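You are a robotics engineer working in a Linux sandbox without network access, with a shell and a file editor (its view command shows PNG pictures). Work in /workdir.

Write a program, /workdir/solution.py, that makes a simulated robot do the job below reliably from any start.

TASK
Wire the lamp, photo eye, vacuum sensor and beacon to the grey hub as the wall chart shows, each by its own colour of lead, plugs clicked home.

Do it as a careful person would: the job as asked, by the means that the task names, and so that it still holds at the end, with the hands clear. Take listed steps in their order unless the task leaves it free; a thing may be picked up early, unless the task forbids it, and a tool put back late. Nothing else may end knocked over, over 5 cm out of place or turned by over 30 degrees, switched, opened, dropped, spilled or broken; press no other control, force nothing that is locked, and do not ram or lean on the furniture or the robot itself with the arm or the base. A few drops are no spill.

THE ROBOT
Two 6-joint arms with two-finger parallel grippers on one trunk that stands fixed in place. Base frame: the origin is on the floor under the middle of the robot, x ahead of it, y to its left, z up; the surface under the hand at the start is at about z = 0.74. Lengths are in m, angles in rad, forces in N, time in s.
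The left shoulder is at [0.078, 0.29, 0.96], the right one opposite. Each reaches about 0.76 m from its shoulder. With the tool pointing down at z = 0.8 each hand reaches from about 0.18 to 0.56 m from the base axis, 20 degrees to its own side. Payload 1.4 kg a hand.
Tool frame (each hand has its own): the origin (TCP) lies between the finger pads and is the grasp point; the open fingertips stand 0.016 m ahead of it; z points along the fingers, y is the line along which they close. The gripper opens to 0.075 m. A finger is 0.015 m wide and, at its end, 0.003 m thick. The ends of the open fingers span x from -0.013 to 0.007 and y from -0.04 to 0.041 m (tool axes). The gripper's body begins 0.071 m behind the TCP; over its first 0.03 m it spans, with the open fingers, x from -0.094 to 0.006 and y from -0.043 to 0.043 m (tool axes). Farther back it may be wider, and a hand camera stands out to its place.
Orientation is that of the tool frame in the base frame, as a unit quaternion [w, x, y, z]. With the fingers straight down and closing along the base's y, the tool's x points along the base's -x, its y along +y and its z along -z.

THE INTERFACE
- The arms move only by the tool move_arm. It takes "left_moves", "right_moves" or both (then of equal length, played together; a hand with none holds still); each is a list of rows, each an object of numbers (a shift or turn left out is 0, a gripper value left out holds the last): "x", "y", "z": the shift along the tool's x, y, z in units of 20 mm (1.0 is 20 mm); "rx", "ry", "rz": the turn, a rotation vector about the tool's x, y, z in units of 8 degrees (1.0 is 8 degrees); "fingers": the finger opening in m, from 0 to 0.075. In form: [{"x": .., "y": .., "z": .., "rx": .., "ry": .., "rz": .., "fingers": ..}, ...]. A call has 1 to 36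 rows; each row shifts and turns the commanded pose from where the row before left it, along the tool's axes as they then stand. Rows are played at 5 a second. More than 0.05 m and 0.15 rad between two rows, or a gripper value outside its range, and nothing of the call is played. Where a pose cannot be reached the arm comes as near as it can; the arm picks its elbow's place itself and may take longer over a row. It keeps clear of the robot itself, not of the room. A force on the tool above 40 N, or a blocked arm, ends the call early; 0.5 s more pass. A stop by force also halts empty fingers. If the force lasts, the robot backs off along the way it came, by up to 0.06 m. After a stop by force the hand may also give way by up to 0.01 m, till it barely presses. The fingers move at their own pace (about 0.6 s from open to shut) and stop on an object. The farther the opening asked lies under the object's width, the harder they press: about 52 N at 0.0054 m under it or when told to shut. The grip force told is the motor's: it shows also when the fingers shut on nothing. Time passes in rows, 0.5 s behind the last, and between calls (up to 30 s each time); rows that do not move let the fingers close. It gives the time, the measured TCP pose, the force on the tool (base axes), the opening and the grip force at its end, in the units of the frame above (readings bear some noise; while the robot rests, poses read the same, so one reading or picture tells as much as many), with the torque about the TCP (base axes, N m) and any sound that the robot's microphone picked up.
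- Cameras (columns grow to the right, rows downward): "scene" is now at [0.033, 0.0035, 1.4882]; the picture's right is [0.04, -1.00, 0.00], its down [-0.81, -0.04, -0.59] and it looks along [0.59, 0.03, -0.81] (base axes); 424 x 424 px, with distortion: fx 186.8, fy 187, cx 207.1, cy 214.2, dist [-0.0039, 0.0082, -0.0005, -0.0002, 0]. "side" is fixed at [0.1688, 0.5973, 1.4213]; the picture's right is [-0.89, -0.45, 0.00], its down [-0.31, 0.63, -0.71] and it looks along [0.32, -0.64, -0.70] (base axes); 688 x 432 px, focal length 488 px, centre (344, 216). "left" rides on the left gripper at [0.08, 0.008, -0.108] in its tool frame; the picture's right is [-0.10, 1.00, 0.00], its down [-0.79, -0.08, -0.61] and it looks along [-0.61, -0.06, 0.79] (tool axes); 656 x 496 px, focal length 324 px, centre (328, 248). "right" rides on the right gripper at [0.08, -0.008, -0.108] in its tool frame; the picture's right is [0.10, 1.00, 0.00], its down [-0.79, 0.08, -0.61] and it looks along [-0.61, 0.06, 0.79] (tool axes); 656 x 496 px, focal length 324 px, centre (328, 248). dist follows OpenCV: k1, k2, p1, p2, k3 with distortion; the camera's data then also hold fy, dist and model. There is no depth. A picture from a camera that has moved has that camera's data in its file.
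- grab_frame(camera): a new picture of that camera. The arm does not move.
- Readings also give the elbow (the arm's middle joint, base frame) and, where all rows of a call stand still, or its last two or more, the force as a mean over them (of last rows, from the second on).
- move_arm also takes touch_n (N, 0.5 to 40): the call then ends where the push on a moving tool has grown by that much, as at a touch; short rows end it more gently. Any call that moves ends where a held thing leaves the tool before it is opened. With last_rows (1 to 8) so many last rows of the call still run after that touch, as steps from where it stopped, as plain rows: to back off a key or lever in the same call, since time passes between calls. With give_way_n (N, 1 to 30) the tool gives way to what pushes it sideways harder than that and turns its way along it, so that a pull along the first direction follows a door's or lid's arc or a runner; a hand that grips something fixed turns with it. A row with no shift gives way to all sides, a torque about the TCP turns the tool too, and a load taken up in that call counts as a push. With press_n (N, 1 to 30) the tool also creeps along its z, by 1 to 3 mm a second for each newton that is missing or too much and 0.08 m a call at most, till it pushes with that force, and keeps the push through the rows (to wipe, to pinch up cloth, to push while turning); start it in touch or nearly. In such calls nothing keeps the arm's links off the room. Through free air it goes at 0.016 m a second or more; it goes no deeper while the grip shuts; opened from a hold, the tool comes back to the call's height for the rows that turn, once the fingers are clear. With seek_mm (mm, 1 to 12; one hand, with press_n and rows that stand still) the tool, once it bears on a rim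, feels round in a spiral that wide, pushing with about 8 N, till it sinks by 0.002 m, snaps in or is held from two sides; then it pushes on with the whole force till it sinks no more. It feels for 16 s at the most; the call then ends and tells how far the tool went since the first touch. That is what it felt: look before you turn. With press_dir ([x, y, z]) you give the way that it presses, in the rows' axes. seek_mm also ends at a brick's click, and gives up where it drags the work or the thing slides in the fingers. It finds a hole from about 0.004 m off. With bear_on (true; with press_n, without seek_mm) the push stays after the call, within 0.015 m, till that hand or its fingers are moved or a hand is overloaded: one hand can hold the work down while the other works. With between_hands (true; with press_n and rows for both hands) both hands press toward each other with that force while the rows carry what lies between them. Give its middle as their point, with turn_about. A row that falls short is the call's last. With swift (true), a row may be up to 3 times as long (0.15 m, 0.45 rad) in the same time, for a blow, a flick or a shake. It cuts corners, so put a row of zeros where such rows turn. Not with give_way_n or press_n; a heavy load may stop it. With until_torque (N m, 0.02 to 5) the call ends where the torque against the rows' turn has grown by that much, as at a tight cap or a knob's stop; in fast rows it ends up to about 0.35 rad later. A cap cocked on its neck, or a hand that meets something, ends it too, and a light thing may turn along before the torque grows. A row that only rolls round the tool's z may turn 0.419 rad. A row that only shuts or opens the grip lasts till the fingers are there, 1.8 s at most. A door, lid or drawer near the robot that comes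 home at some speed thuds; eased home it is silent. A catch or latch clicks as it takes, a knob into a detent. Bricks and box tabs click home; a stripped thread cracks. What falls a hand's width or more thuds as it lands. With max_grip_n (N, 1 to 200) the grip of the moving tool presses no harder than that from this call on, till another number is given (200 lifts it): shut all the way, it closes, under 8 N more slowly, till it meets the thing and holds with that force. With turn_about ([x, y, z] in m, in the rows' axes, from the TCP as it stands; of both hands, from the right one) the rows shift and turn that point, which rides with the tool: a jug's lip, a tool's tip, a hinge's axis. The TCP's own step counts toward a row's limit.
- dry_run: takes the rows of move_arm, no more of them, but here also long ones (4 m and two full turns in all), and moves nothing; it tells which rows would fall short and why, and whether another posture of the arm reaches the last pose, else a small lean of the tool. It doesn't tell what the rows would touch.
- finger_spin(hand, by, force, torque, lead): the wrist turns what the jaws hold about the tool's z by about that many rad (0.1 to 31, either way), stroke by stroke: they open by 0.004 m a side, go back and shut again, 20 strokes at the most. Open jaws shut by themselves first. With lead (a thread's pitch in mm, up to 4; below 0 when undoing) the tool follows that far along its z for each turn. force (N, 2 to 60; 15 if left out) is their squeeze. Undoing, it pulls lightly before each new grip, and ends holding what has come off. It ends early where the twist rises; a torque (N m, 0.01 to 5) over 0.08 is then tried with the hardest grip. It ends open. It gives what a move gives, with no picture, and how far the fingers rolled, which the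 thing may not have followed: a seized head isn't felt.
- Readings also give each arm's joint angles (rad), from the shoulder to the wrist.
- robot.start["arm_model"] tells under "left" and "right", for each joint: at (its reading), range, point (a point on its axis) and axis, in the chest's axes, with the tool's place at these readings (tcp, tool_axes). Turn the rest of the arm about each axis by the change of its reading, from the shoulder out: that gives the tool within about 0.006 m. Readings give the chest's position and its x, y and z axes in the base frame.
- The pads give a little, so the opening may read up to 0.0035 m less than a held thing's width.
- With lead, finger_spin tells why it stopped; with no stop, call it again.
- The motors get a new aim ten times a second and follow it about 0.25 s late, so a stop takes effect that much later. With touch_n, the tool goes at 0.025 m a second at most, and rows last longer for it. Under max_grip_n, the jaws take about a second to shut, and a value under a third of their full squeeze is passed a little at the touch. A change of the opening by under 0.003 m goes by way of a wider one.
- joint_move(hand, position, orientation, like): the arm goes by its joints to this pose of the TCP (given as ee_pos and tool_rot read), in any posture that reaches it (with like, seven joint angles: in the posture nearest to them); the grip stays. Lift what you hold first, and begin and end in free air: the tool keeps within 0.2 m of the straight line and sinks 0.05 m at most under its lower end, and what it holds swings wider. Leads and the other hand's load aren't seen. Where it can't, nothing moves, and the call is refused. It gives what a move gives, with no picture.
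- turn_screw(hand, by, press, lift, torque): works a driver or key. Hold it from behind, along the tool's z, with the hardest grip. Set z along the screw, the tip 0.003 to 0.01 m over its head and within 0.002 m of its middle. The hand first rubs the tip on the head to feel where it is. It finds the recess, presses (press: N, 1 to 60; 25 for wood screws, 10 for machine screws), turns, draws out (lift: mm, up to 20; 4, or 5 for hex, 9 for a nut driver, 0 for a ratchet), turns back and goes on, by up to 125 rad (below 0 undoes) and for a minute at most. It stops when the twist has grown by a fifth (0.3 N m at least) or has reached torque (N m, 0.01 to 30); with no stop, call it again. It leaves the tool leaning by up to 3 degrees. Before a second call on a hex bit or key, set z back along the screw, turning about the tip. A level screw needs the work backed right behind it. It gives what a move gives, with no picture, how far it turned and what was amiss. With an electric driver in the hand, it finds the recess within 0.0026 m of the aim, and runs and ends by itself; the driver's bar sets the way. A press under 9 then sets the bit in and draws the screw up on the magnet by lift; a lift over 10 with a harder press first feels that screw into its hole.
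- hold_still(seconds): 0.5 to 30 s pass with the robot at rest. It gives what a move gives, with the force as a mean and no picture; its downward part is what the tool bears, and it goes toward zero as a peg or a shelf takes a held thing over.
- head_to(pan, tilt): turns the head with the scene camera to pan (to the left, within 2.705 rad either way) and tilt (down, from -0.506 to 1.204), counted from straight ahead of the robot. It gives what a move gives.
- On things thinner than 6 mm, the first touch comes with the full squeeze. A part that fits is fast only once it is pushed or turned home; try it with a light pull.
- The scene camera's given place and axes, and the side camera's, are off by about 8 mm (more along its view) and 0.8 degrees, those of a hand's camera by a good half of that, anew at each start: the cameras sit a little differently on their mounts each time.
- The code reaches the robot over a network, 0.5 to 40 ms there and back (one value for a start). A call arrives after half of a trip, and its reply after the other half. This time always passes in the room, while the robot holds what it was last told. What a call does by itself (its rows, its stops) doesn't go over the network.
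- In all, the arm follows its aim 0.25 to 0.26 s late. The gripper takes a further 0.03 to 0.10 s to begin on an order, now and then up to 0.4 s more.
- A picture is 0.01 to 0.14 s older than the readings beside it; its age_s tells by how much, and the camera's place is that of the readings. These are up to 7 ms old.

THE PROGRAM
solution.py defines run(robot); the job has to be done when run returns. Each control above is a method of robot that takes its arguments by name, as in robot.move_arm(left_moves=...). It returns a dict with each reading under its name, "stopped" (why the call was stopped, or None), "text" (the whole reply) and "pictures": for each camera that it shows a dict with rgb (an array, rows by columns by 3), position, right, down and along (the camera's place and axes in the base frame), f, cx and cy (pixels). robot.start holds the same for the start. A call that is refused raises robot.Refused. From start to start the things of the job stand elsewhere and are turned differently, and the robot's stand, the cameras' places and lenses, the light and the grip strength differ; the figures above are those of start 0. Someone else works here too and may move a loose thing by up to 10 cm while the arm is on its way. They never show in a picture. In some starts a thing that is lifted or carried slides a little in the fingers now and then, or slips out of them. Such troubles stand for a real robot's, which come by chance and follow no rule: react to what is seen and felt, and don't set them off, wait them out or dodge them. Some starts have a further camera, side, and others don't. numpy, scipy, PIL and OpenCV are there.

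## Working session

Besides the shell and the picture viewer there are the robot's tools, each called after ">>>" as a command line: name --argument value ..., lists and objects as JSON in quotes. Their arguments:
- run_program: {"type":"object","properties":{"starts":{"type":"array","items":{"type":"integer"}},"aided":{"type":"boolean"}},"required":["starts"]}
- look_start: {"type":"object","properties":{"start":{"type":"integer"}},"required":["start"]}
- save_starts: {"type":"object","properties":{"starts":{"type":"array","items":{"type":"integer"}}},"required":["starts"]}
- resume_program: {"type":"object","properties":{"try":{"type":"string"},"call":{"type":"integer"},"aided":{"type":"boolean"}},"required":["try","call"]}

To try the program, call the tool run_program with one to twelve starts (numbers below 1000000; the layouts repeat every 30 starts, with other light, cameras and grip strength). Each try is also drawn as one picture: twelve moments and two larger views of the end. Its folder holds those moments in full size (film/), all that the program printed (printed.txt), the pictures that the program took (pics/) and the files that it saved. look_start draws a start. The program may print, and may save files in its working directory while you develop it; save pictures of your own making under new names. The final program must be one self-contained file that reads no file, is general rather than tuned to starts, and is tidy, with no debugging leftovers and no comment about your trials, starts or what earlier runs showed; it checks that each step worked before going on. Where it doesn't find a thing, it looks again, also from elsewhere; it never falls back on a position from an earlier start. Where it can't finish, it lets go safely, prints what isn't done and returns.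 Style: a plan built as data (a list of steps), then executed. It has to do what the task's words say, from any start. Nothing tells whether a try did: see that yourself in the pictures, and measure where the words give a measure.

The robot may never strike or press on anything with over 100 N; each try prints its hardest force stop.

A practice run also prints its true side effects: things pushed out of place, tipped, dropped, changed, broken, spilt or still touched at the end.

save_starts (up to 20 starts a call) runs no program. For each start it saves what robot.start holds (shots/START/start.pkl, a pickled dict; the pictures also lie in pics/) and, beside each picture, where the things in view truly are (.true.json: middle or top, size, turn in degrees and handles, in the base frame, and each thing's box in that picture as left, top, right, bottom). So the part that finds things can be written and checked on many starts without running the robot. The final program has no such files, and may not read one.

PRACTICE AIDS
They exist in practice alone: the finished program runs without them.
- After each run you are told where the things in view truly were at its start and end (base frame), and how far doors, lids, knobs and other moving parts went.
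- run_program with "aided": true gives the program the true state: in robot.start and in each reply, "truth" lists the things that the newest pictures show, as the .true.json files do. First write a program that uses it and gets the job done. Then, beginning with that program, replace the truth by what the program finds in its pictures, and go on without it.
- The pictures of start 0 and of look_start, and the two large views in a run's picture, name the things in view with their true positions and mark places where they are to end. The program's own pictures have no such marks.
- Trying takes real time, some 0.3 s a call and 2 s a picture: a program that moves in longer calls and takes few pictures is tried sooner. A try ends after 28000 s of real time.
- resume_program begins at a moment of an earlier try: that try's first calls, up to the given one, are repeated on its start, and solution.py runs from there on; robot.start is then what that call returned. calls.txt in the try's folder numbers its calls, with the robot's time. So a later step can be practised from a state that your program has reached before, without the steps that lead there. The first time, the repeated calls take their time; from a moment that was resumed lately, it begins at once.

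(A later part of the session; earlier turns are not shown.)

```bash
cd /workdir; ls; ls dev; wc -l src/*.py; cat src/e_job.py
```

```text
__pycache__
dev
pics
runs
shots
solution.py
src
src_v1
src_v2
src_v3
src_v4
src_v5
start0
ba.py
ba0.pkl
ba1.pkl
ba13.pkl
base.py
build.sh
c1.py
cams0.pkl
cr.py
e.py
ed.py
em.py
em2.py
exp.py
f1.py
fing.pkl
fing.py
g1.py
geo.py
h1.py
hook.py
kin.py
lay.py
lg.sh
lib.py
ls.py
lv.py
mkres.py
mont.py
names.py
o.py
o2.py
obs.py
obs0.pkl
obs1.pkl
obs13.pkl
ov.py
prof.py
pv.py
resume.py
rod.py
rod1.py
rod2.py
rod3.py
rod4.py
rod5.py
rp.py
rs.py
s1.py
s2.py
s3.py
s4.py
s5.py
se.py
se2.py
se3.py
se4.py
se5.py
show.py
sm.py
sol.py
sp.py
st.py
sy.py
t1.py
t2.py
t3.py
t4.py
t5.py
tru.py
tw1.py
twin.py
vis.py
vw.py
w1.py
w2.py
wb.py
wr.py
zoom.py
  198 src/a_core.py
  361 src/b_vision.py
  214 src/c_world.py
  284 src/d_arm.py
  229 src/e_job.py
  556 src/f_job.py
 1842 total


# ---------------------------------------------------------------- choosing poses

FRONT_GRIP, REAR_GRIP, GRIP_SPACING = 0.0175, -0.002, 0.0195
PICK_OPENING, PINCH_OPENING, TAKE_OPENING, RELEASE_OPENING = 0.027, 0.013, 0.04, 0.03
# Angles in degrees from the fingers' direction to the plug's, toward the camera, and what each costs.
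PASSING_ANGLES = {-105: 0, -90: 0.1, -120: 0.25, 98: 0.3, 111: 0.45, 125: 1.3}
SHIFTING_ANGLES = {-55: 0.4, -70: 0.1, -90: 0, -120: 0.2, 60: 0.4, 90: 0.1, 115: 0.5}
PINCHING_ANGLES = {-70: 0.5, -90: 0, -110: 0.5, 70: 0.5, 90: 0, 110: 0.5}
SEATING_ANGLES = {0: 0, -8: 0.3, 15: 0.3, -15: 0.8, 30: 1.3, -28: 1.7, -40: 2.2}
# A lead keeps the bend that it lay in. Its loop falls toward the wall if the plugs are turned so as to open that bend.
SPLAYS = {"first": 1.9, "wide": 1.3, "narrow": -1.9}


@dataclass
class TableGrasp:
    """A way to have the fingers round a lying plug."""
    cost: float
    arm: Arm
    plug: Plug
    along: float
    opening: float
    angle: float
    roll: float

    def pose(self):
        yaw = np.arctan2(self.plug.axis[1], self.plug.axis[0])
        R = grasp_axes(heading(yaw), closing_line(yaw, heading(yaw), self.roll + np.pi * (self.angle > 0)), self.angle)
        centre = np.minimum(self.plug.centre, [np.inf, np.inf, TABLE + BODY_RADIUS + 0.001])
        return centre + self.along * heading(yaw) - R @ PAD, R


def spare_room(gaps, balls, centre, growth):
    """The least gap, after an allowance that grows with the distance from the work."""
    return (gaps - growth * np.clip(norm(balls - centre) - 0.02, 0, 0.2)).min(-1)


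def closing_line(yaw, axis, roll):
    level = np.cross(UP, heading(yaw))
    return level * np.cos(roll)[..., None] + np.cross(axis, level) * np.sin(roll)[..., None]


def held_angle(plug):
    return np.arctan2(plug.axis[0], plug.axis[2])


def held_along(plug):
    return (PAD - plug.centre) @ plug.axis


def plug_in_hand(colour, angle, along):
    axis = np.array([np.sin(angle), 0, np.cos(angle)])
    return Plug(colour, PAD - along * axis, axis)


def lifted(p, R):
    back = p - 0.025 * R[..., 2]
    return back + UP * np.maximum(TRAVEL_FLOOR + 0.035 - back[..., 2:], 0.02)


def table_grasp(arm, plug, along, angles, opening=PICK_OPENING):
    """The cheapest grasp at one place along a lying plug."""
    angle, roll = np.radians(grid(list(angles), [0, 8, -8, 16, -16, 24, -24, 32, -32]))
    p, R = TableGrasp(0, arm, plug, along, opening, angle, roll).pose()
    q = arm.joints_for(p, R)
    cost = np.maximum(arm.effort(q), arm.effort(arm.joints_for(lifted(p, R), R))) + 8 * roll ** 2
    cost += np.repeat(list(angles.values()), len(angle) // len(angles))
    balls = arm_balls(arm.hand, q, opening)
    over_table = np.where(BALL_RADII > 0.006, balls[..., 2] - TABLE, 1)
    gaps = [arm.bench.distance(balls) - 0.002, arm.bench.lying_distance(balls, plug.centre), over_table]
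    spare = spare_room(np.minimum.reduce(gaps) - BALL_RADII, balls, plug.centre + along * plug.axis, 0.06)
    cost += np.where(spare > -0.0035, 300 * np.maximum(0.003 - spare, 0), np.inf)
    best = cost.argmin()
    return TableGrasp(cost[best], arm, plug, along, opening, angle[best], roll[best])


def clutter(bench, plug, along, opening=PICK_OPENING):
    """The share of the ground between a plug and the outsides of the open fingers that leads cover."""
    out = np.arange(0.008, opening / 2 + 0.005, 0.001)
    s, across = grid(np.linspace(-0.007, 0.007, 8), np.r_[-out, out])
    points = plug.centre + np.outer(along + s, plug.axis) + np.outer(across, np.cross(UP, plug.axis))
    others = bench.covered(points, [colour for colour in COLOURS if colour != plug.colour])
    return np.mean(others | bench.covered(points, [plug.colour]) & (abs(across) > 0.011))


def splay(hand, q, span):
    """How far the camera, toward which a lead leaves the hand, is turned from the robot's side, away from the other socket."""
    x, base = forward(hand, q)[1][..., 0], SIDE[hand] * q[..., 0]
    return np.sign(span[1]) * (base + (np.arctan2(x[..., 1], x[..., 0]) - base) % (2 * np.pi) - np.pi)


def seating_pose(arm, held, name):
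    """The cheapest turn of the hand about the plug in this socket: cost and tool axes."""
    bench, socket = arm.bench, arm.bench.sockets[name]
    upright = Rotation.align_vectors([-UP], [held.axis])[0].as_matrix()
    R = turn(np.outer(np.arange(72) * np.pi / 36, UP)) @ upright
    p = socket + SEATED * UP - R @ held.centre
    q, above = arm.joints_for(p, R), arm.joints_for(p + 0.06 * UP, R)
    cost = np.maximum(arm.effort(q), arm.effort(above)) - 0.1 * norm(q - arm.joints)
    if bench.cramped:
        span = bench.sockets[bench.partner(name)] - socket
        wanted = SPLAYS["first" if bench.partner(name) not in bench.plugged else "wide" if norm(span) > 0.2 else "narrow"]
        cost += 0.8 * abs(splay(arm.hand, q, span) - wanted)
    else:
        cost += 0.1 * R[:, 0, 0]
    spare = np.minimum.reduce([spare_room(arm.room(at, RELEASE_OPENING), arm_balls(arm.hand, at, RELEASE_OPENING), socket, 0.06)
                               for at in (q, above)])
    cost += np.where(spare > 0.002, 100 * np.maximum(0.01 - spare, 0), np.inf)
    # A push is an aim far below the hand, and the robot takes no aim that lies in its own body.
    pushing = arm_balls(arm.hand, q, 0.013) - 0.055 * UP
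    cost += np.clip(100 * (BALL_RADII - box_distance(pushing, *PLATFORM)).max(-1), 0, 1.5)
    return cost.min(), R[cost.argmin()]


def seating_costs(arm, sockets):
    """For each angle at which the arm could hold a plug to seat it in one of the sockets, the cost."""
    costs = {angle: cost + min(seating_pose(arm, plug_in_hand(None, np.radians(angle), REAR_GRIP), name)[0] + extra
                               for name, extra in sockets.items()) for angle, cost in SEATING_ANGLES.items()}
    return {angle: cost for angle, cost in costs.items() if np.isfinite(cost)}


def passing_costs(arms, sockets):
    """For each giver and angle at which it could hold a plug, the extra cost of getting it seated by the other hand."""
    def misfit(angle, spread):
        return np.inf if angle > 0 and spread < 110 else 0.025 * abs(spread - 108)

    table = []
    for giver in arms:
        seating = seating_costs(giver.other, sockets).items()
        table.append([cost + min((onward + misfit(angle, abs(angle) + other) for other, onward in seating), default=np.inf)
                      for angle, cost in PASSING_ANGLES.items()])
    return {giver: dict(zip(PASSING_ANGLES, costs - np.min(table, initial=10))) for giver, costs in zip(arms, table)}


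def with_turning(costs, giver, plug):
    """Plugs are passed on pointing to the giver's side; turning one that way drags its lead about, or even twists it."""
    turning = np.arccos(np.clip(plug.axis @ heading(np.radians(-70 * SIDE[giver.hand])), -1, 1))
    return {angle: cost + 0.4 * turning + 2 * (angle > 0) * max(turning - 1.3, 0) for angle, cost in costs.items()}


def taking_way(p, R):
    """The taker comes down on the lead from above, then forward along it."""
    return [p - 0.05 * R[..., 2] + 0.05 * UP, p - 0.04 * R[..., 2] + 0.006 * UP, p - 0.022 * R[..., 2], p]


def plan_passing(giver, sockets):
    """The giver's posture, and the taker's place along the plug, angle and line of closing; None if there is no way.

    The giver stays steep, so that the lead cannot come to lie on it.
    """
    bench, taker, held = giver.bench, giver.other, giver.held
    now, angles = held.moved(*giver.pose), seating_costs(taker, sockets)
    along = min(REAR_GRIP, held_along(held) - GRIP_SPACING)
    if not angles or along < -0.009:
        return None
    behind, y, z, yaw, dip = grid([0.02, 0.07, 0.12, 0.17], np.linspace(-0.16, 0.16, 5), [0.89, 0.92, 0.95],
                                  np.radians(np.arange(0, 360, 15)), np.radians([0, 10, 20, 30, 40]))
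    place, axis = np.c_[bench.hub[0] + behind, y, z], heading(yaw) * np.cos(dip)[:, None] - np.outer(np.sin(dip), UP)
    rolls = np.radians(np.arange(-45, 46, 15)) + np.pi * (held_angle(held) > 0)
    R = grasp_axes(axis[:, None], closing_line(yaw[:, None], axis[:, None], rolls), held_angle(held))
    giving = giver.joints_for(place[:, None] - R @ held.centre, R)
    giving_cost = giver.effort(giving) + np.where(R[..., 2, 2] < -0.62, 1.5 * R[..., 2, 2], np.inf)
    giving_cost += (3 * norm((place - now.centre)[:, :2]) + 5 * abs(z - 0.925) + 6 * np.maximum(0.11 - behind, 0)
                    + 0.3 * np.arccos(np.clip(heading(yaw) @ now.axis, -1, 1)))[:, None]
    good = np.isfinite(giving_cost).any(1) & bench.within_reach(held.colour, place, axis)
    place, axis, yaw, giving, giving_cost = (values[good] for values in (place, axis, yaw, giving, giving_cost))
    tilt, angle = np.radians(grid([0, 15, -15, 30, -30, 180, 165, 195, 150, 210], list(angles)))
    R = grasp_axes(axis[:, None], closing_line(yaw[:, None], axis[:, None], tilt), angle)
    way = [taker.joints_for(p, R) for p in taking_way((place + along * axis)[:, None] - R @ PAD, R)]
    taking_cost = np.maximum(taker.effort(way[0]), taker.effort(way[-1])) + 1.5 * R[..., 2, 2] + 1.5 * np.sin(tilt) ** 2
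    taking_cost += np.tile(list(angles.values()), len(tilt) // len(angles)) + (1 if bench.cramped else -0.25) * R[..., 2, 0]
    cost = giving_cost[:, :, None] + taking_cost[:, None]
    choices = np.argwhere(np.isfinite(cost))
    choices = choices[np.argsort(cost[tuple(choices.T)])]
    stages = [(0.013, way[-1], TAKE_OPENING), (0.013, way[-1], 0.013), (RELEASE_OPENING, way[-1], 0.013)]
    for batch in np.array_split(choices[:40000], 100):
        for giver_width, taking, taker_width in stages + [(0.013, q, TAKE_OPENING) for q in way[:-1]]:
            k, g, t = batch.T
            mine, theirs = arm_balls(giver.hand, giving[k, g], giver_width), arm_balls(taker.hand, taking[k, t], taker_width)
            room = np.minimum(bench.distance(mine, True), bench.distance(theirs, True)) - BALL_RADII
            batch = batch[(spare_room(gaps_between(mine, theirs), mine, place[k, None], 0.12) > 0.0025) & (room.min(-1) > 0.012)]
        for k, g, t in batch:
            return giving[k, g], along, angle[t], R[k, t, :, 1]
    return None


def plan_laying(arm, sockets):
    """Where to lay the held plug so that it is easy to pick up for passing on."""
    bench, now = arm.bench, arm.held.moved(*arm.pose)
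    givers = passing_costs((arm, arm.other), sockets)
    angle = np.degrees(held_angle(arm.held))
    angles = {np.copysign(np.clip(abs(angle), 58, 125), angle): 0}
    options = []
    for x, y, yaw in zip(*grid([0.08, 0.12, 0.16], np.linspace(-0.2, 0.2, 9), np.arange(12) * np.pi / 6)):
        plug = Plug(now.colour, np.array([bench.hub[0] + x, y, TABLE + BODY_RADIUS]), heading(yaw))
        grasp = table_grasp(arm, plug, held_along(arm.held), angles)
        if np.isfinite(grasp.cost) and bench.within_reach(plug.colour, plug.centre, plug.axis):
            grasp.cost += 3 * norm(plug.centre - now.centre) + 0.5 * np.arccos(np.clip(plug.axis @ now.axis, -1, 1))
            grasp.cost += 12 * max((now.centre - plug.centre) @ now.axis, 0)
            grasp.cost += crowding(bench, plug.centre + 0.01 * plug.axis, plug.colour)
            grasp.cost += min(8, *(table_grasp(giver, plug, FRONT_GRIP, with_turning(costs, giver, plug)).cost
                                   for giver, costs in givers.items()))
            options.append(grasp)
    return min(options, key=lambda grasp: grasp.cost, default=None)


def plan_swinging(arm, pinch, socket):
    """The cost and the tool poses for turning a pinched lead round its plug, away from the robot."""
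    share = np.linspace(0, 1, 13)[:, None, None]
    first, way, lean = grid(np.r_[-0.4, 0, 0.4, 2.74, 3.14, 3.54], [1, -1], [0, 0.2, -0.2])
    bearing = np.arctan2(*(pinch - socket)[1::-1])
    yaws = share * (way * (-way * bearing % (2 * np.pi)))[:, None] * UP
    swings = turn(yaws.reshape(-1, 3)).reshape(*yaws.shape, 3)
    R = turn(np.outer(lean, [0, 1, 0])) @ swings @ turn(np.outer(first, UP)) @ FINGERS_DOWN
    rise = np.sin(np.pi * share)
    p = socket + swings @ (pinch - socket) * (1 - rise * [0.3, 0.3, 0]) + 0.012 * rise * UP
    q, above = arm.joints_for(p, R), arm.joints_for(p + 0.07 * UP, R)
    free = np.cumprod((np.minimum(arm.margin(q), arm.margin(above)) > 0.07) & (arm.room(q, 0.02).min(-1) > 0), 0)
    cost = 0.2 * abs(np.sin(first)) + abs(lean) - 0.3 * free.sum(0) + 0.1 * norm(q[0] - arm.joints)
    cost = np.where(free[6], cost, np.inf)
    best = cost.argmin()
    return cost[best], arm, list(zip(p[:, best], R[:, best]))[:free[:, best].sum()]


def crowding(bench, place, colour):
    """A cost for the other leads round a place on the table."""
    around = place + np.arange(0.004, 0.04, 0.004)[:, None, None] * CIRCLE
    return 15 * bench.covered(around, [other for other in COLOURS if other != colour]).mean()
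```

```bash
cd /workdir; cat src/f_job.py
```

```text
# ---------------------------------------------------------------- the job

PORTS, DEVICES = ("X1", "X2", "X3", "X4"), ("lamp", "eye", "vacuum", "beacon")
SURVEY_VIEWS, MOST_STEPS, MOST_SETBACKS, MOST_SWINGS, MOST_SECONDS = 10, 36, 8, 6, 4000
PUSHES = (11, 20, 27)
SHIFTING_COST, DRAGGING_COST = 4.3, 8.8


class Wiring:
    def __init__(self, robot):
        self.bench = Bench()
        self.arms = [Arm(robot, hand, self.bench) for hand in SIDE]
        self.arms[0].other, self.arms[1].other = self.arms[::-1]
        self.last_known = {}
        self.tried = []
        self.doubted = []

    @property
    def holder(self):
        return next((arm for arm in self.arms if arm.held), None)

    def arm(self, hand):
        return self.arms[list(SIDE).index(hand)]

    def missing(self):
        return [(colour, name) for colour, ends in self.bench.chart.items() for name in ends if name not in self.bench.plugged]

    # ---- getting to know the bench

    def find_row(self):
        for x, arm in itertools.product((0.33, 0.26, 0.4, 0.3, 0.36), self.arms):
            if arm.sighting_count() == 0:
                known = bool(self.bench.calibration.sightings)
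                with suppress(Setback):
                    arm.look_at(self.bench.hub * [known, 1, 1] + [x - 0.33 * known, -0.07 * SIDE[arm.hand], 0], 0.29)
        if not all(arm.sighting_count() for arm in self.arms):
            raise Setback("the row of sockets is not found")

    def calibrate(self, hand):
        """Find the camera's mount over the bare table, then the arm's errors from unlike views of the row."""
        arm = self.arm(hand)
        arm.other.park()
        best = 0
        for across in (0.22, 0.1, 0.3):
            above = np.array([min(self.bench.hub[0] + 0.1, 0.47), self.bench.hub[1] - across * SIDE[hand], 0.88])
            with suppress(Setback):
                arm.travel(arm.joints_for(above, FINGERS_DOWN))
            shots = []
            for width in (0.012, 0.04, OPEN):
                arm.grip(width)
                shots.append((arm.picture(), arm.width))
            mount, share = fit_mount(hand, shots)
            if share > best:
                best, self.bench.calibration.mounts[hand] = share, mount
            if best > 0.6:
                break
        target = self.bench.hub + [0.02, -0.04 * SIDE[hand], 0]
        visited = [arm.joints]
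        while arm.sighting_count() < SURVEY_VIEWS:
            if len(visited) > 3 * SURVEY_VIEWS:
                raise Setback(f"the {hand} camera does not make out the sockets")
            q, _ = arm.viewpoints(target, [0.22, 0.29], [0.15, 0.45, 0.8])
            novelty = norm(q[:, None] - np.array(visited)).min(1)
            visited.append(q[np.argmax(novelty - 0.45 * norm(q - arm.joints))])
            with suppress(Setback):
                arm.travel(visited[-1])
                self.bench.note(arm.look(learn=True))

    def read_chart(self):
        middle = np.array([self.bench.hub[0] + WALL_BEHIND, self.bench.hub[1], 0.93])
        labels = {colour: [] for colour in COLOURS}
        for rises, arm, k in itertools.product(((0.05, -0.07), (0, -0.11), (0.1, -0.04)), self.arms, (0, 1)):
            with suppress(Setback):
                arm.other.park()
                q, _ = arm.viewpoints(middle + rises[k] * UP, [0.32, 0.38], [0.9, 1.1, 1.3])
                R = forward(arm.hand, q)[1]
                arm.travel(q[np.argmin(arm.effort(q) - 2 * (R @ CLEAR_SIGHT)[:, 0] + 2 * abs(R[:, 2, 1]))], OPEN)
                view = arm.look()
                for colour in COLOURS:
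                    labels[colour] += chart_labels(view, middle, colour)
            if all(labels.values()):
                ports, devices = (read_words([[pair[end] for pair in pairs] for pairs in labels.values()], words)
                                  for end, words in enumerate((PORTS, DEVICES)))
                if ports and devices:
                    self.bench.chart = dict(zip(COLOURS, zip(ports, devices)))
                    return
        raise Setback("the wall chart cannot be read")

    def look_down_on(self, place, distance=0.26):
        """A view of a place by the hand that gets the better one."""
        def cost(arm):
            with suppress(Setback):
                return arm.best_viewpoint(place, distance)[0]
            return np.inf

        for arm in sorted(self.arms, key=cost):
            with suppress(Setback):
                return arm.look_at(place, distance)
        raise Setback("neither camera can get a view")

    def inspect(self):
        """Look whether a socket that was filled shows its hole again, and deal with any plug that was heard to pop."""
        bench, popped = self.bench, "pop" in self.bench.heard
        bench.heard.discard("pop")
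        unseen = [name for name in ROW if name in bench.plugged]
        while unseen:
            view = self.look_down_on(bench.sockets[unseen.pop(0)] - [0, 0.06, 0])
            spots = ring_spots(view)
            for name, colour in list(bench.plugged.items()):
                socket = bench.sockets[name]
                if (norm(view.on_level(spots, socket[2]) - socket) < 0.008).any():
                    del bench.plugged[name]
                    self.last_known[colour], popped = socket, False
                if name in unseen and (name not in bench.plugged or stands_at(view, colour, socket)):
                    unseen.remove(name)
        if popped:
            self.doubted = list(bench.plugged)

    # ---- picking a plug up

    def search(self, colour):
        """Look for loose plugs of a colour that lie flat: where they last were, then all over the table."""
        hub = self.bench.hub * [1, 1, 0] + TABLE * UP
        places = [self.last_known[colour] * [1, 1, 0] + TABLE * UP] if colour in self.last_known else []
        places += [plug.centre for plug in self.bench.lying if plug.colour == colour]
        scan = [hub + [x, y, 0] for x in (0.03, 0.2) for y in (0, 0.17, -0.17, 0.34, -0.34)]
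        places += sorted(scan, key=lambda place: norm(place - (places or [hub])[0]))
        suspects = 0
        while places and suspects < 3:
            with suppress(Setback):
                view = self.look_down_on(places.pop(0))
                if plugs := [plug for plug in self.bench.note(view) if plug.colour == colour]:
                    return plugs
                if len(thick := self.bench.plug_places(view, colour)) > 2:
                    self.last_known[colour] = thick[norm(thick - np.median(thick, 0)).argmin()]
                    places.insert(0, self.last_known[colour] + [0.05 * suspects, 0, 0])
                    suspects += 1
        return []

    def doubt(self, grasp):
        """A cost for grasps like those that were tried before."""
        return sum(1 + (old.arm is grasp.arm) + (old.along == grasp.along) for old in self.tried
                   if norm(old.plug.centre - grasp.plug.centre) < 0.012)

    def pick(self, colour, sockets):
        plugs, options = self.search(colour), []
        for arm, passing in passing_costs(self.arms, sockets).items():
            for plug, (opening, tight) in itertools.product(plugs, ((PICK_OPENING, 0), (0.021, 0.5))):
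                # The other plug is dragged along with this one, and must not end up against the row.
                tight += sum(35 * np.clip(self.bench.hub[0] + 0.1 - other.centre[0], 0, 0.06) for other in plugs
                             if other.centre[0] < plug.centre[0])
                ways = [(along, with_turning(passing, arm, plug), extra) for along, extra in ((FRONT_GRIP, 0), (0.0145, 0.6))]
                for along, angles, extra in ways + [(along, SHIFTING_ANGLES, SHIFTING_COST) for along in (0.003, -0.006)]:
                    grasp = table_grasp(arm, plug, along, angles, opening)
                    grasp.cost += extra + tight + 10 * clutter(self.bench, plug, along, opening) + self.doubt(grasp)
                    options.append(grasp)
        grasp = min(options, key=lambda option: option.cost, default=None)
        if grasp:
            self.last_known[colour] = grasp.plug.centre
        if not grasp or grasp.cost > DRAGGING_COST:
            return self.drag(colour)
        self.tried.append(grasp)
        arm, (p, R) = grasp.arm, grasp.pose()

        def look_again(view, place_spread):
            plug, share = track_plug(view, grasp.plug, 0.012, 0.2, place_spread, LYING_SPREADS[1])
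            if share < 0.45:
                raise Setback(f"the {colour} plug is no longer where it was")
            grasp.plug = plug
            return grasp.pose()

        spread = LYING_SPREADS[0]
        if grasp.angle > 0 or abs(grasp.roll) > 0.2:
            p, R = look_again(arm.look_at(grasp.plug.centre, 0.22, R), spread)
            spread = [0.001, 0.001, 0.004]
        self.hover(grasp)
        p, R = look_again(arm.look(), spread)
        self.descend(grasp)
        if not arm.take(grasp.plug):
            raise Setback(f"the fingers did not close on the {colour} plug alone")
        self.bench.lying = [plug for plug in self.bench.lying if norm(plug.centre - grasp.plug.centre) > 0.01]
        arm.slide(lifted(p, R), R, 0.015, rest=1)
        return arm.check_held(arm.look())

    @staticmethod
    def hover(grasp):
        arm, (p, R) = grasp.arm, grasp.pose()
        arm.other.park()
        arm.travel(arm.joints_for(lifted(p, R), R), grasp.opening, rest=0)
        arm.slide(p - 0.025 * R[:, 2], R, 0.02, rest=1)

    @staticmethod
    def descend(grasp):
        arm, (p, R) = grasp.arm, grasp.pose()
        arm.settle(p - 0.02 * R[:, 2], R, 0.002, R[:, 2], 0.007)
        arm.settle(p + 0.0055 * UP, R, 0.0013, UP, 0.002)
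        arm.settle(p + 0.0005 * UP, R, 0.001, UP, 0.001, steps=1)
        if arm.pose[0][2] - p[2] > 0.003:
            arm.shift(-0.005 * UP)
        if norm(arm.pose[0] - p) > 0.006:
            raise Setback("the fingers have come down on something")

    def drag(self, colour):
        """Pinch the lead near a loose plug that cannot be picked up as it lies, and draw it into the open."""
        bench = self.bench
        end = self.last_known.get(colour, bench.hub) * [1, 1, 0] + TABLE * UP
        view = self.look_down_on(np.array([np.clip(end[0], bench.hub[0] + 0.04, 0.58), end[1], TABLE]))
        plugs = [plug for plug in bench.note(view) if plug.colour == colour]
        places, directions = find_cable(view, colour)
        pieces = [Plug(colour, places[k], directions[k]) for k in np.flatnonzero(bench.in_the_open(view, places))]
        pieces += [Plug(colour, plug.centre - 0.026 * plug.axis - 0.002 * UP, plug.axis) for plug in plugs]
        options = []
        for piece, arm, (opening, tight) in itertools.product(pieces, self.arms, ((0.022, 0), (PINCH_OPENING, 0.6))):
            grasp = table_grasp(arm, piece, 0, PINCHING_ANGLES, opening)
            grasp.cost += tight + 40 * norm(piece.centre - end) + self.doubt(grasp)
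            options.append(grasp)
        grasp = min(options, key=lambda option: option.cost, default=None)
        if not grasp or not np.isfinite(grasp.cost):
            self.tried.clear()
            raise Setback(f"the {colour} lead offers no hold")
        self.tried.append(grasp)
        arm, (p, R) = grasp.arm, grasp.pose()
        goals = np.transpose(grid(bench.hub[0] + np.arange(0.08, 0.2, 0.02), np.arange(-0.3, 0.31, 0.03), [TABLE]))
        costs = arm.effort(arm.joints_for(p + goals - end, R)) + 4 * abs(goals[:, 1]) + 10 * abs(norm(goals - end) - 0.08)
        costs += 100 * np.maximum(0.01 - arm.room(arm.joints_for(p + goals - end, R), PICK_OPENING).min(-1), 0)
        costs += 6 * abs(goals[:, 0] - min(bench.hub[0] + 0.14, 0.5)) + [crowding(bench, goal, colour) for goal in goals]
        way = goals[costs.argmin()] - end
        self.hover(grasp)
        self.descend(grasp)
        arm.grip(0)
        high = p + np.clip(norm(grasp.plug.centre - end), 0.05, 0.1) * UP
        share = arm.draw([(place, R) for place in np.linspace(high, high + way, 5)], 0.013) / 5
        arm.slide(arm.pose[0] * [1, 1, 0] + (p[2] + 0.006) * UP, R)
        self.last_known[colour] = end + share * way
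        self.let_go(arm)

    def put_down(self, arm, sockets):
        if grasp := plan_laying(arm, sockets):
            p, R = grasp.pose()
            arm.other.park()
            arm.travel(arm.joints_for(lifted(p, R), R), rest=0)
            ends = p + (arm.held.centre + np.outer([-0.02, PIN_END], arm.held.axis)) @ R.T
            arm.slide(p + max(TABLE + 0.003 - ends[:, 2].min(), 0) * UP, R, rest=1)
        self.let_go(arm)

    def let_go(self, arm):
        if arm.held:
            self.last_known[arm.held.colour] = arm.pose[0]
        arm.held = None
        if arm.width < RELEASE_OPENING - 0.004:
            arm.grip(RELEASE_OPENING)
        p, R = arm.pose
        arm.slide(p - 0.025 * R[:, 2], R)
        arm.slide(lifted(p + 0.03 * UP, R), R, 0.02)

    # ---- passing it to the other hand

    def pass_over(self, giver, posture, along, angle, closing):
        taker, planned = giver.other, giver.held

        def taking_pose(plug):
            R = grasp_axes(plug.axis, unit(closing - plug.axis * (plug.axis @ closing)), angle)
            return plug.centre + along * plug.axis - R @ PAD, R

        taker.park()
        giver.travel(posture)
        giver.check_held(giver.look(learn=True))
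        if norm(giver.held.centre - planned.centre) > 0.004 or giver.held.axis @ planned.axis < 0.985:
            raise Setback("the plug has slid in the fingers")
        p, R = taking_pose(giver.held.moved(*giver.pose))
        above, behind, close, _ = taking_way(p, R)
        taker.travel(taker.joints_for(above, R), TAKE_OPENING, rest=0)
        try:
            taker.slide(behind, R, 0.02)
            best, plug = 0, None
            for aside in (0, 1, -1):
                taker.slide(close + 0.009 * aside * R[:, 1], R @ turn([0.14 * aside, 0, 0]), rest=1)
                found, share = track_plug(taker.look(), giver.held.moved(*giver.pose), 0.014, 0, [0.002] * 3, [0.012] * 3)
                if share > best:
                    best, plug = share, found
                if best > 0.78:
                    break
            if best < 0.45 or giver.width < GRIP_RANGE[0]:
                raise Setback(f"the {taker.hand} camera does not make out the offered plug")
            p, R = taking_pose(plug)
            taker.settle(p - 0.014 * R[:, 2], R, 0.003, R[:, 2], 0.006)
            taker.settle(p, R, 0.0011, R[:, 1], 0.001)
            if not taker.take(plug):
                raise Setback(f"the {taker.hand} fingers did not close on the plug alone")
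        except Setback:
            taker.grip(TAKE_OPENING)
            taker.slide(behind, R)
            taker.slide(above, R, 0.02)
            raise
        giver.held = None
        giver.grip(RELEASE_OPENING)
        p, R = giver.pose
        giver.slide(p - 0.045 * R[:, 2], R, 0.015)
        giver.park()

    # ---- seating it

    def seat(self, arm, name, R):
        bench = self.bench

        def over(place, height):
            axes = Rotation.align_vectors([-UP], [R @ arm.held.axis])[0].as_matrix() @ R
            return place + (PIN_END + height) * UP - axes @ arm.held.centre, axes

        def look():
            view = arm.look(learn=True)
            arm.check_held(view)
            if (R @ arm.held.axis)[2] > -0.98:
                raise Setback("the plug has turned in the fingers")
            return find_ring(view, bench.sockets[name], 0.008)

        arm.other.park()
        above = [arm.joints_for(*over(bench.sockets[name], height)) for height in (0.1, 0.075, 0.05)]
        arm.travel(next((q for q in above if arm.margin(q) > 0.07), above[-1]), rest=0)
        arm.slide(*over(bench.sockets[name], 0.04), 0.016)
        sight = unit(R @ (arm.held.centre - nominal_mount(arm.hand)[0]))
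        aside = unit(R[:, 0] * [1, 1, 0]) * (-0.02 if sight[2] < -0.93 else 0)
        for offset in (aside, 0.018 * R[:, 1], -0.018 * R[:, 1]):
            arm.slide(*over(bench.sockets[name] + offset, 0.02), 0.016, rest=1)
            if (ring := look()) is not None:
                break
        else:
            ring = bench.sockets[name]
        for reach, doubt in ((0.01, 0), (0.014, 0.002), (0.014, -0.002)):
            arm.settle(*over(ring, 0.009), 0.002, UP, 0.004)
            if (closer := look()) is not None:
                ring = closer
            bench.heard.discard("snap")
            hole = ring + doubt * R[:, arm.setbacks % 2] * [1, 1, 0]
            arm.settle(*over(hole, 0.004), 0.0007, UP, 0.002)
            arm.settle(*over(hole, -0.004), 0.001, UP, 0.002, steps=3)
            p, axes = arm.aim
            if not self.push_home(arm, ring):
                spiral = [p + reach * share * heading(share * 9 * np.pi) for share in np.linspace(0.25, 1, 33)]
                arm.play([(place - 0.002 * UP, axes) for place in [p, *spiral, p]])
                self.push_home(arm, ring)
            if "snap" in bench.heard:
                bench.plugged[name] = colour = arm.held.colour
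                self.tried.clear()
                arm.held = None
                self.last_known.pop(colour, None)
                return self.let_go(arm)
            arm.slide(*over(ring, 0.016))
        arm.setbacks += 2
        raise Setback(f"the plug does not click home in {name}")

    def push_home(self, arm, ring):
        """Push the plug in harder and harder, and tell whether it clicked."""
        collar = arm.held.centre + SEATED * arm.held.axis
        for push in PUSHES:
            arm.exert(-push * UP, collar)
            p, R = arm.pose
            if "snap" in self.bench.heard or (push > PUSHES[0] and (p + R @ collar - ring)[2] > 0.005):
                break
        arm.exert(0 * UP, collar)
        return "snap" in self.bench.heard

    def press_again(self, name):
        """Take hold of a plug that may have come loose in its socket and push it home."""
        bench = self.bench
        colour, socket = bench.plugged.pop(name), bench.sockets[name]
        held = plug_in_hand(colour, 0, REAR_GRIP)
        (cost, R), arm = min(((seating_pose(arm, held, name), arm) for arm in self.arms), key=lambda option: option[0][0])
        bench.plugged[name] = colour
        if not np.isfinite(cost):
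            raise Setback(f"the plug in {name} is out of reach")
        plug = Plug(colour, socket + (SEATED + 0.003) * UP, -UP)
        p = plug.centre - R @ held.centre
        arm.other.park()
        arm.travel(arm.joints_for(p + 0.09 * UP, R), TAKE_OPENING, rest=0)
        arm.slide(p + 0.035 * UP, R, rest=1)
        found, share = track_plug(arm.look(learn=True), plug, 0.008, 0, [0.0015, 0.0015, 0.003], [0.01] * 3)
        plug = found if share > 0.6 else plug
        p = plug.centre - R @ held.centre
        arm.settle(p + 0.025 * UP, R, 0.002, UP, 0.006)
        arm.settle(p, R, 0.0013, UP, 0.002)
        bench.heard.discard("snap")
        if arm.take(plug) and self.push_home(arm, socket):
            self.doubted.clear()
        arm.held = None
        self.let_go(arm)

    # ---- keeping the leads off the robot

    def loops_on_robot(self):
        """For each lead that reaches the edge of the robot's platform, a place on either strand just short of that."""
        bench = self.bench
        x, y, z = grid([-0.008, 0.002, 0.028], np.arange(-0.42, 0.42, 0.002), np.arange(-0.05, 0.026, 0.005))
        places, count = PLATFORM_EDGE + np.c_[x, y, z], 0
        misses = {colour: np.zeros(len(places)) for colour in COLOURS}
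        for across in np.linspace(*np.clip(bench.hub[1] + np.array([-0.25, 0.25]), -0.28, 0.28), 7):
            view = self.look_down_on(PLATFORM_EDGE + [0.02, across, 0], 0.22)
            pixels = view.project(places)
            past_housings = bench.housing_distance(view.on_level(pixels, TABLE + 0.02), ("lamp", "eye")) > 0.008
            shown = view.shows(places) & (past_housings | (x > 0.01)) & ((view.place[0] > PLATFORM_EDGE[0]) | (z >= 0))
            count += shown
            for colour, miss in misses.items():
                gaps = cv2.distanceTransform(1 - view.mask[colour], cv2.DIST_L2, 5)
                np.maximum(miss, shown * sample(gaps, pixels) / view.scale(places), out=miss)
        loops = []
        for colour, miss in misses.items():
            detour = sum(norm(places - bench.sockets[end] - PLUG_TOP) for end in self.bench.chart[colour])
            lead = (miss < 0.002) & (count > 1) & (detour < LOOP_LENGTH)
            if len(touching := places[lead & (x < 0.01)]):
                strands = places[lead & (x > 0.01)]
                strands = strands[norm(strands[:, None] - touching).min(1) < 0.05]
                for way, choice in itertools.product((1, -1), [strands if len(strands) else touching]):
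                    strand = choice[way * choice[:, 1] > (way * choice[:, 1]).max() - 0.016]
                    loops.append((colour, np.array([places[:, 0].max(), *np.median(strand[:, 1:], 0)])))
        return loops

    def swing_away(self, colour, strand):
        pinch = np.minimum(strand - 0.004 * UP, [np.inf, np.inf, PLATFORM_EDGE[2]])
        socket = min((self.bench.sockets[end] for end in self.bench.chart[colour]), key=lambda place: norm(place - pinch))
        cost, arm, poses = min((plan_swinging(arm, pinch, socket) for arm in self.arms), key=lambda plan: plan[0])
        if not np.isfinite(cost):
            raise Setback(f"the {colour} lead is out of reach")
        p, R = poses[0]
        arm.other.park()
        arm.travel(arm.joints_for(p + 0.07 * UP, R), 0.05, rest=0)
        arm.slide(p + 0.02 * UP, R)
        arm.settle(p, R, 0.003, UP, 0.003, steps=3)
        arm.grip(0)
        if arm.draw(poses, 0.01) == len(poses):
            p, R = poses[-1]
            outward = unit((p - socket) * [1, 1, 0])
            arm.grip(0.008)
            arm.draw([(p + s * outward - min(s, p[2] - socket[2] - 0.04) * UP, R) for s in np.arange(0.008, 0.13, 0.008)], 0.008)
        arm.grip(0.05)
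        p, R = arm.pose
        arm.slide(p + 0.07 * UP, R)

    def tidy(self):
        """Turn away the loops of lead that have come to rest on the robot."""
        if not self.bench.cramped:
            return
        for rounds_left in range(MOST_SWINGS, -1, -1):
            with suppress(Setback):
                if not (loops := self.loops_on_robot()):
                    return
                if rounds_left:
                    self.attempt(self.swing_away, *loops[rounds_left % len(loops)])
        print("not done: a lead may still touch the robot")

    # ---- one lead after the other

    def advance(self, colour, sockets):
        """Do the next thing that brings a plug of this colour nearer to one of the sockets."""
        arm = self.holder
        if arm is None:
            return self.pick(colour, sockets)
        if arm.width < 0.001:
            return self.let_go(arm)
        if arm.width > GRIP_RANGE[0] and arm.setbacks < 3:
            if held_along(arm.held) < 0.008 and arm.held.axis[2] > 0.5:
                options = {name: seating_pose(arm, arm.held, name) for name in sockets}
                name = min(options, key=lambda n: options[n][0] + sockets[n])
                if np.isfinite(options[name][0]):
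                    return self.seat(arm, name, options[name][1])
            if passing := plan_passing(arm, sockets):
                return self.pass_over(arm, *passing)
        return self.put_down(arm, sockets) if arm.setbacks < 6 else self.let_go(arm)

    def recover(self):
        """Bring hands that a setback has left among the things up into the clear."""
        for arm in self.arms:
            arm.setbacks += 1
            p, R = arm.pose
            with suppress(Setback):
                if arm.held and self.bench.plugged_distance(p + R @ arm.held.centre) < 0:
                    arm.held = None
                if arm.held and p[2] < OVER_LEADS - 0.01:
                    arm.slide(p + (OVER_LEADS - p[2]) * UP, R)
                elif not arm.held and (p[2] < TRAVEL_FLOOR + 0.025 or arm.width < GRIP_RANGE[1]):
                    self.let_go(arm)

    def attempt(self, action, *arguments):
        try:
            action(*arguments)
            for arm in self.arms:
                arm.setbacks = 0
        except Setback as setback:
            print(f"setback: {setback}")
            self.recover()

    def reluctance(self, colour, port, device):
        """The cost of beginning with either socket. If cramped, the first is the one on the side of the lead's bend."""
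        bench = self.bench
        if not bench.cramped:
            return {port: 0, device: 0.8}
        bend = -sum(plug.axis[1] for plug in [plug for plug in bench.lying if plug.colour == colour] or self.search(colour))
        return dict(zip(sorted((port, device), key=lambda name: -bend * bench.sockets[name][1]), (0, 5)))

    def connect(self, colour, port, device):
        reluctance = self.reluctance(colour, port, device)
        for _ in range(MOST_STEPS):
            sockets = {name: extra for name, extra in reluctance.items() if name not in self.bench.plugged}
            if not sockets or self.arms[0].setbacks > MOST_SETBACKS or self.arms[0].reply["time"] > MOST_SECONDS:
                break
            self.attempt(self.advance, colour, sockets)
        if self.holder:
            self.attempt(self.put_down, self.holder, {port: 0})
        if self.holder:
            self.attempt(self.let_go, self.holder)
        for arm in self.arms:
            arm.setbacks = 0

    def secure(self, always):
        """Check the seated plugs, if one was heard to pop or in any case."""
        if always or "pop" in self.bench.heard:
            self.attempt(self.inspect)
        while self.doubted:
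            self.attempt(self.press_again, self.doubted.pop())

    def hindrance(self, first, later):
        """How much the loop of a lead, once connected, is in the way of a later lead's plugs and sockets."""
        a, b = (self.bench.sockets[name] for name in self.bench.chart[first])
        detours = [norm(plug.centre - a) + norm(plug.centre - b) for plug in self.bench.lying if plug.colour == later]
        spanned = [dot(self.bench.sockets[name] - a, self.bench.sockets[name] - b) < 0 for name in self.bench.chart[later]]
        return np.clip((LOOP_LENGTH - np.array(detours)) / 0.1, 0, 1).sum() + 0.4 * sum(spanned)

    def plan_wiring(self):
        """The steps that are still to do, in the order in which the leads hinder each other least."""
        orders = itertools.permutations(dict(self.missing()))
        colours = min(orders, key=lambda order: sum(self.hindrance(*pair) for pair in itertools.combinations(order, 2)))
        steps = [step for colour in colours for step in (("connect", colour, *self.bench.chart[colour]), ("secure", False))]
        return steps and steps + [("tidy",), ("secure", True)]

    def stand_clear(self):
        for arm in self.arms + self.arms[:1]:
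            with suppress(Setback):
                arm.park(0.1)

    def execute(self, plan):
        for name, *arguments in plan:
            getattr(self, name)(*arguments)


def run(robot):
    job = Wiring(robot)
    try:
        job.execute([("find_row",), ("calibrate", "right"), ("calibrate", "left"), ("read_chart",)])
        for _ in range(3):
            job.execute(job.plan_wiring())
    except Setback as setback:
        print(f"not finished: {setback}")
    job.stand_clear()
    for colour, name in job.missing():
        print(f"not done: the {colour} lead is not plugged into {name}")
```

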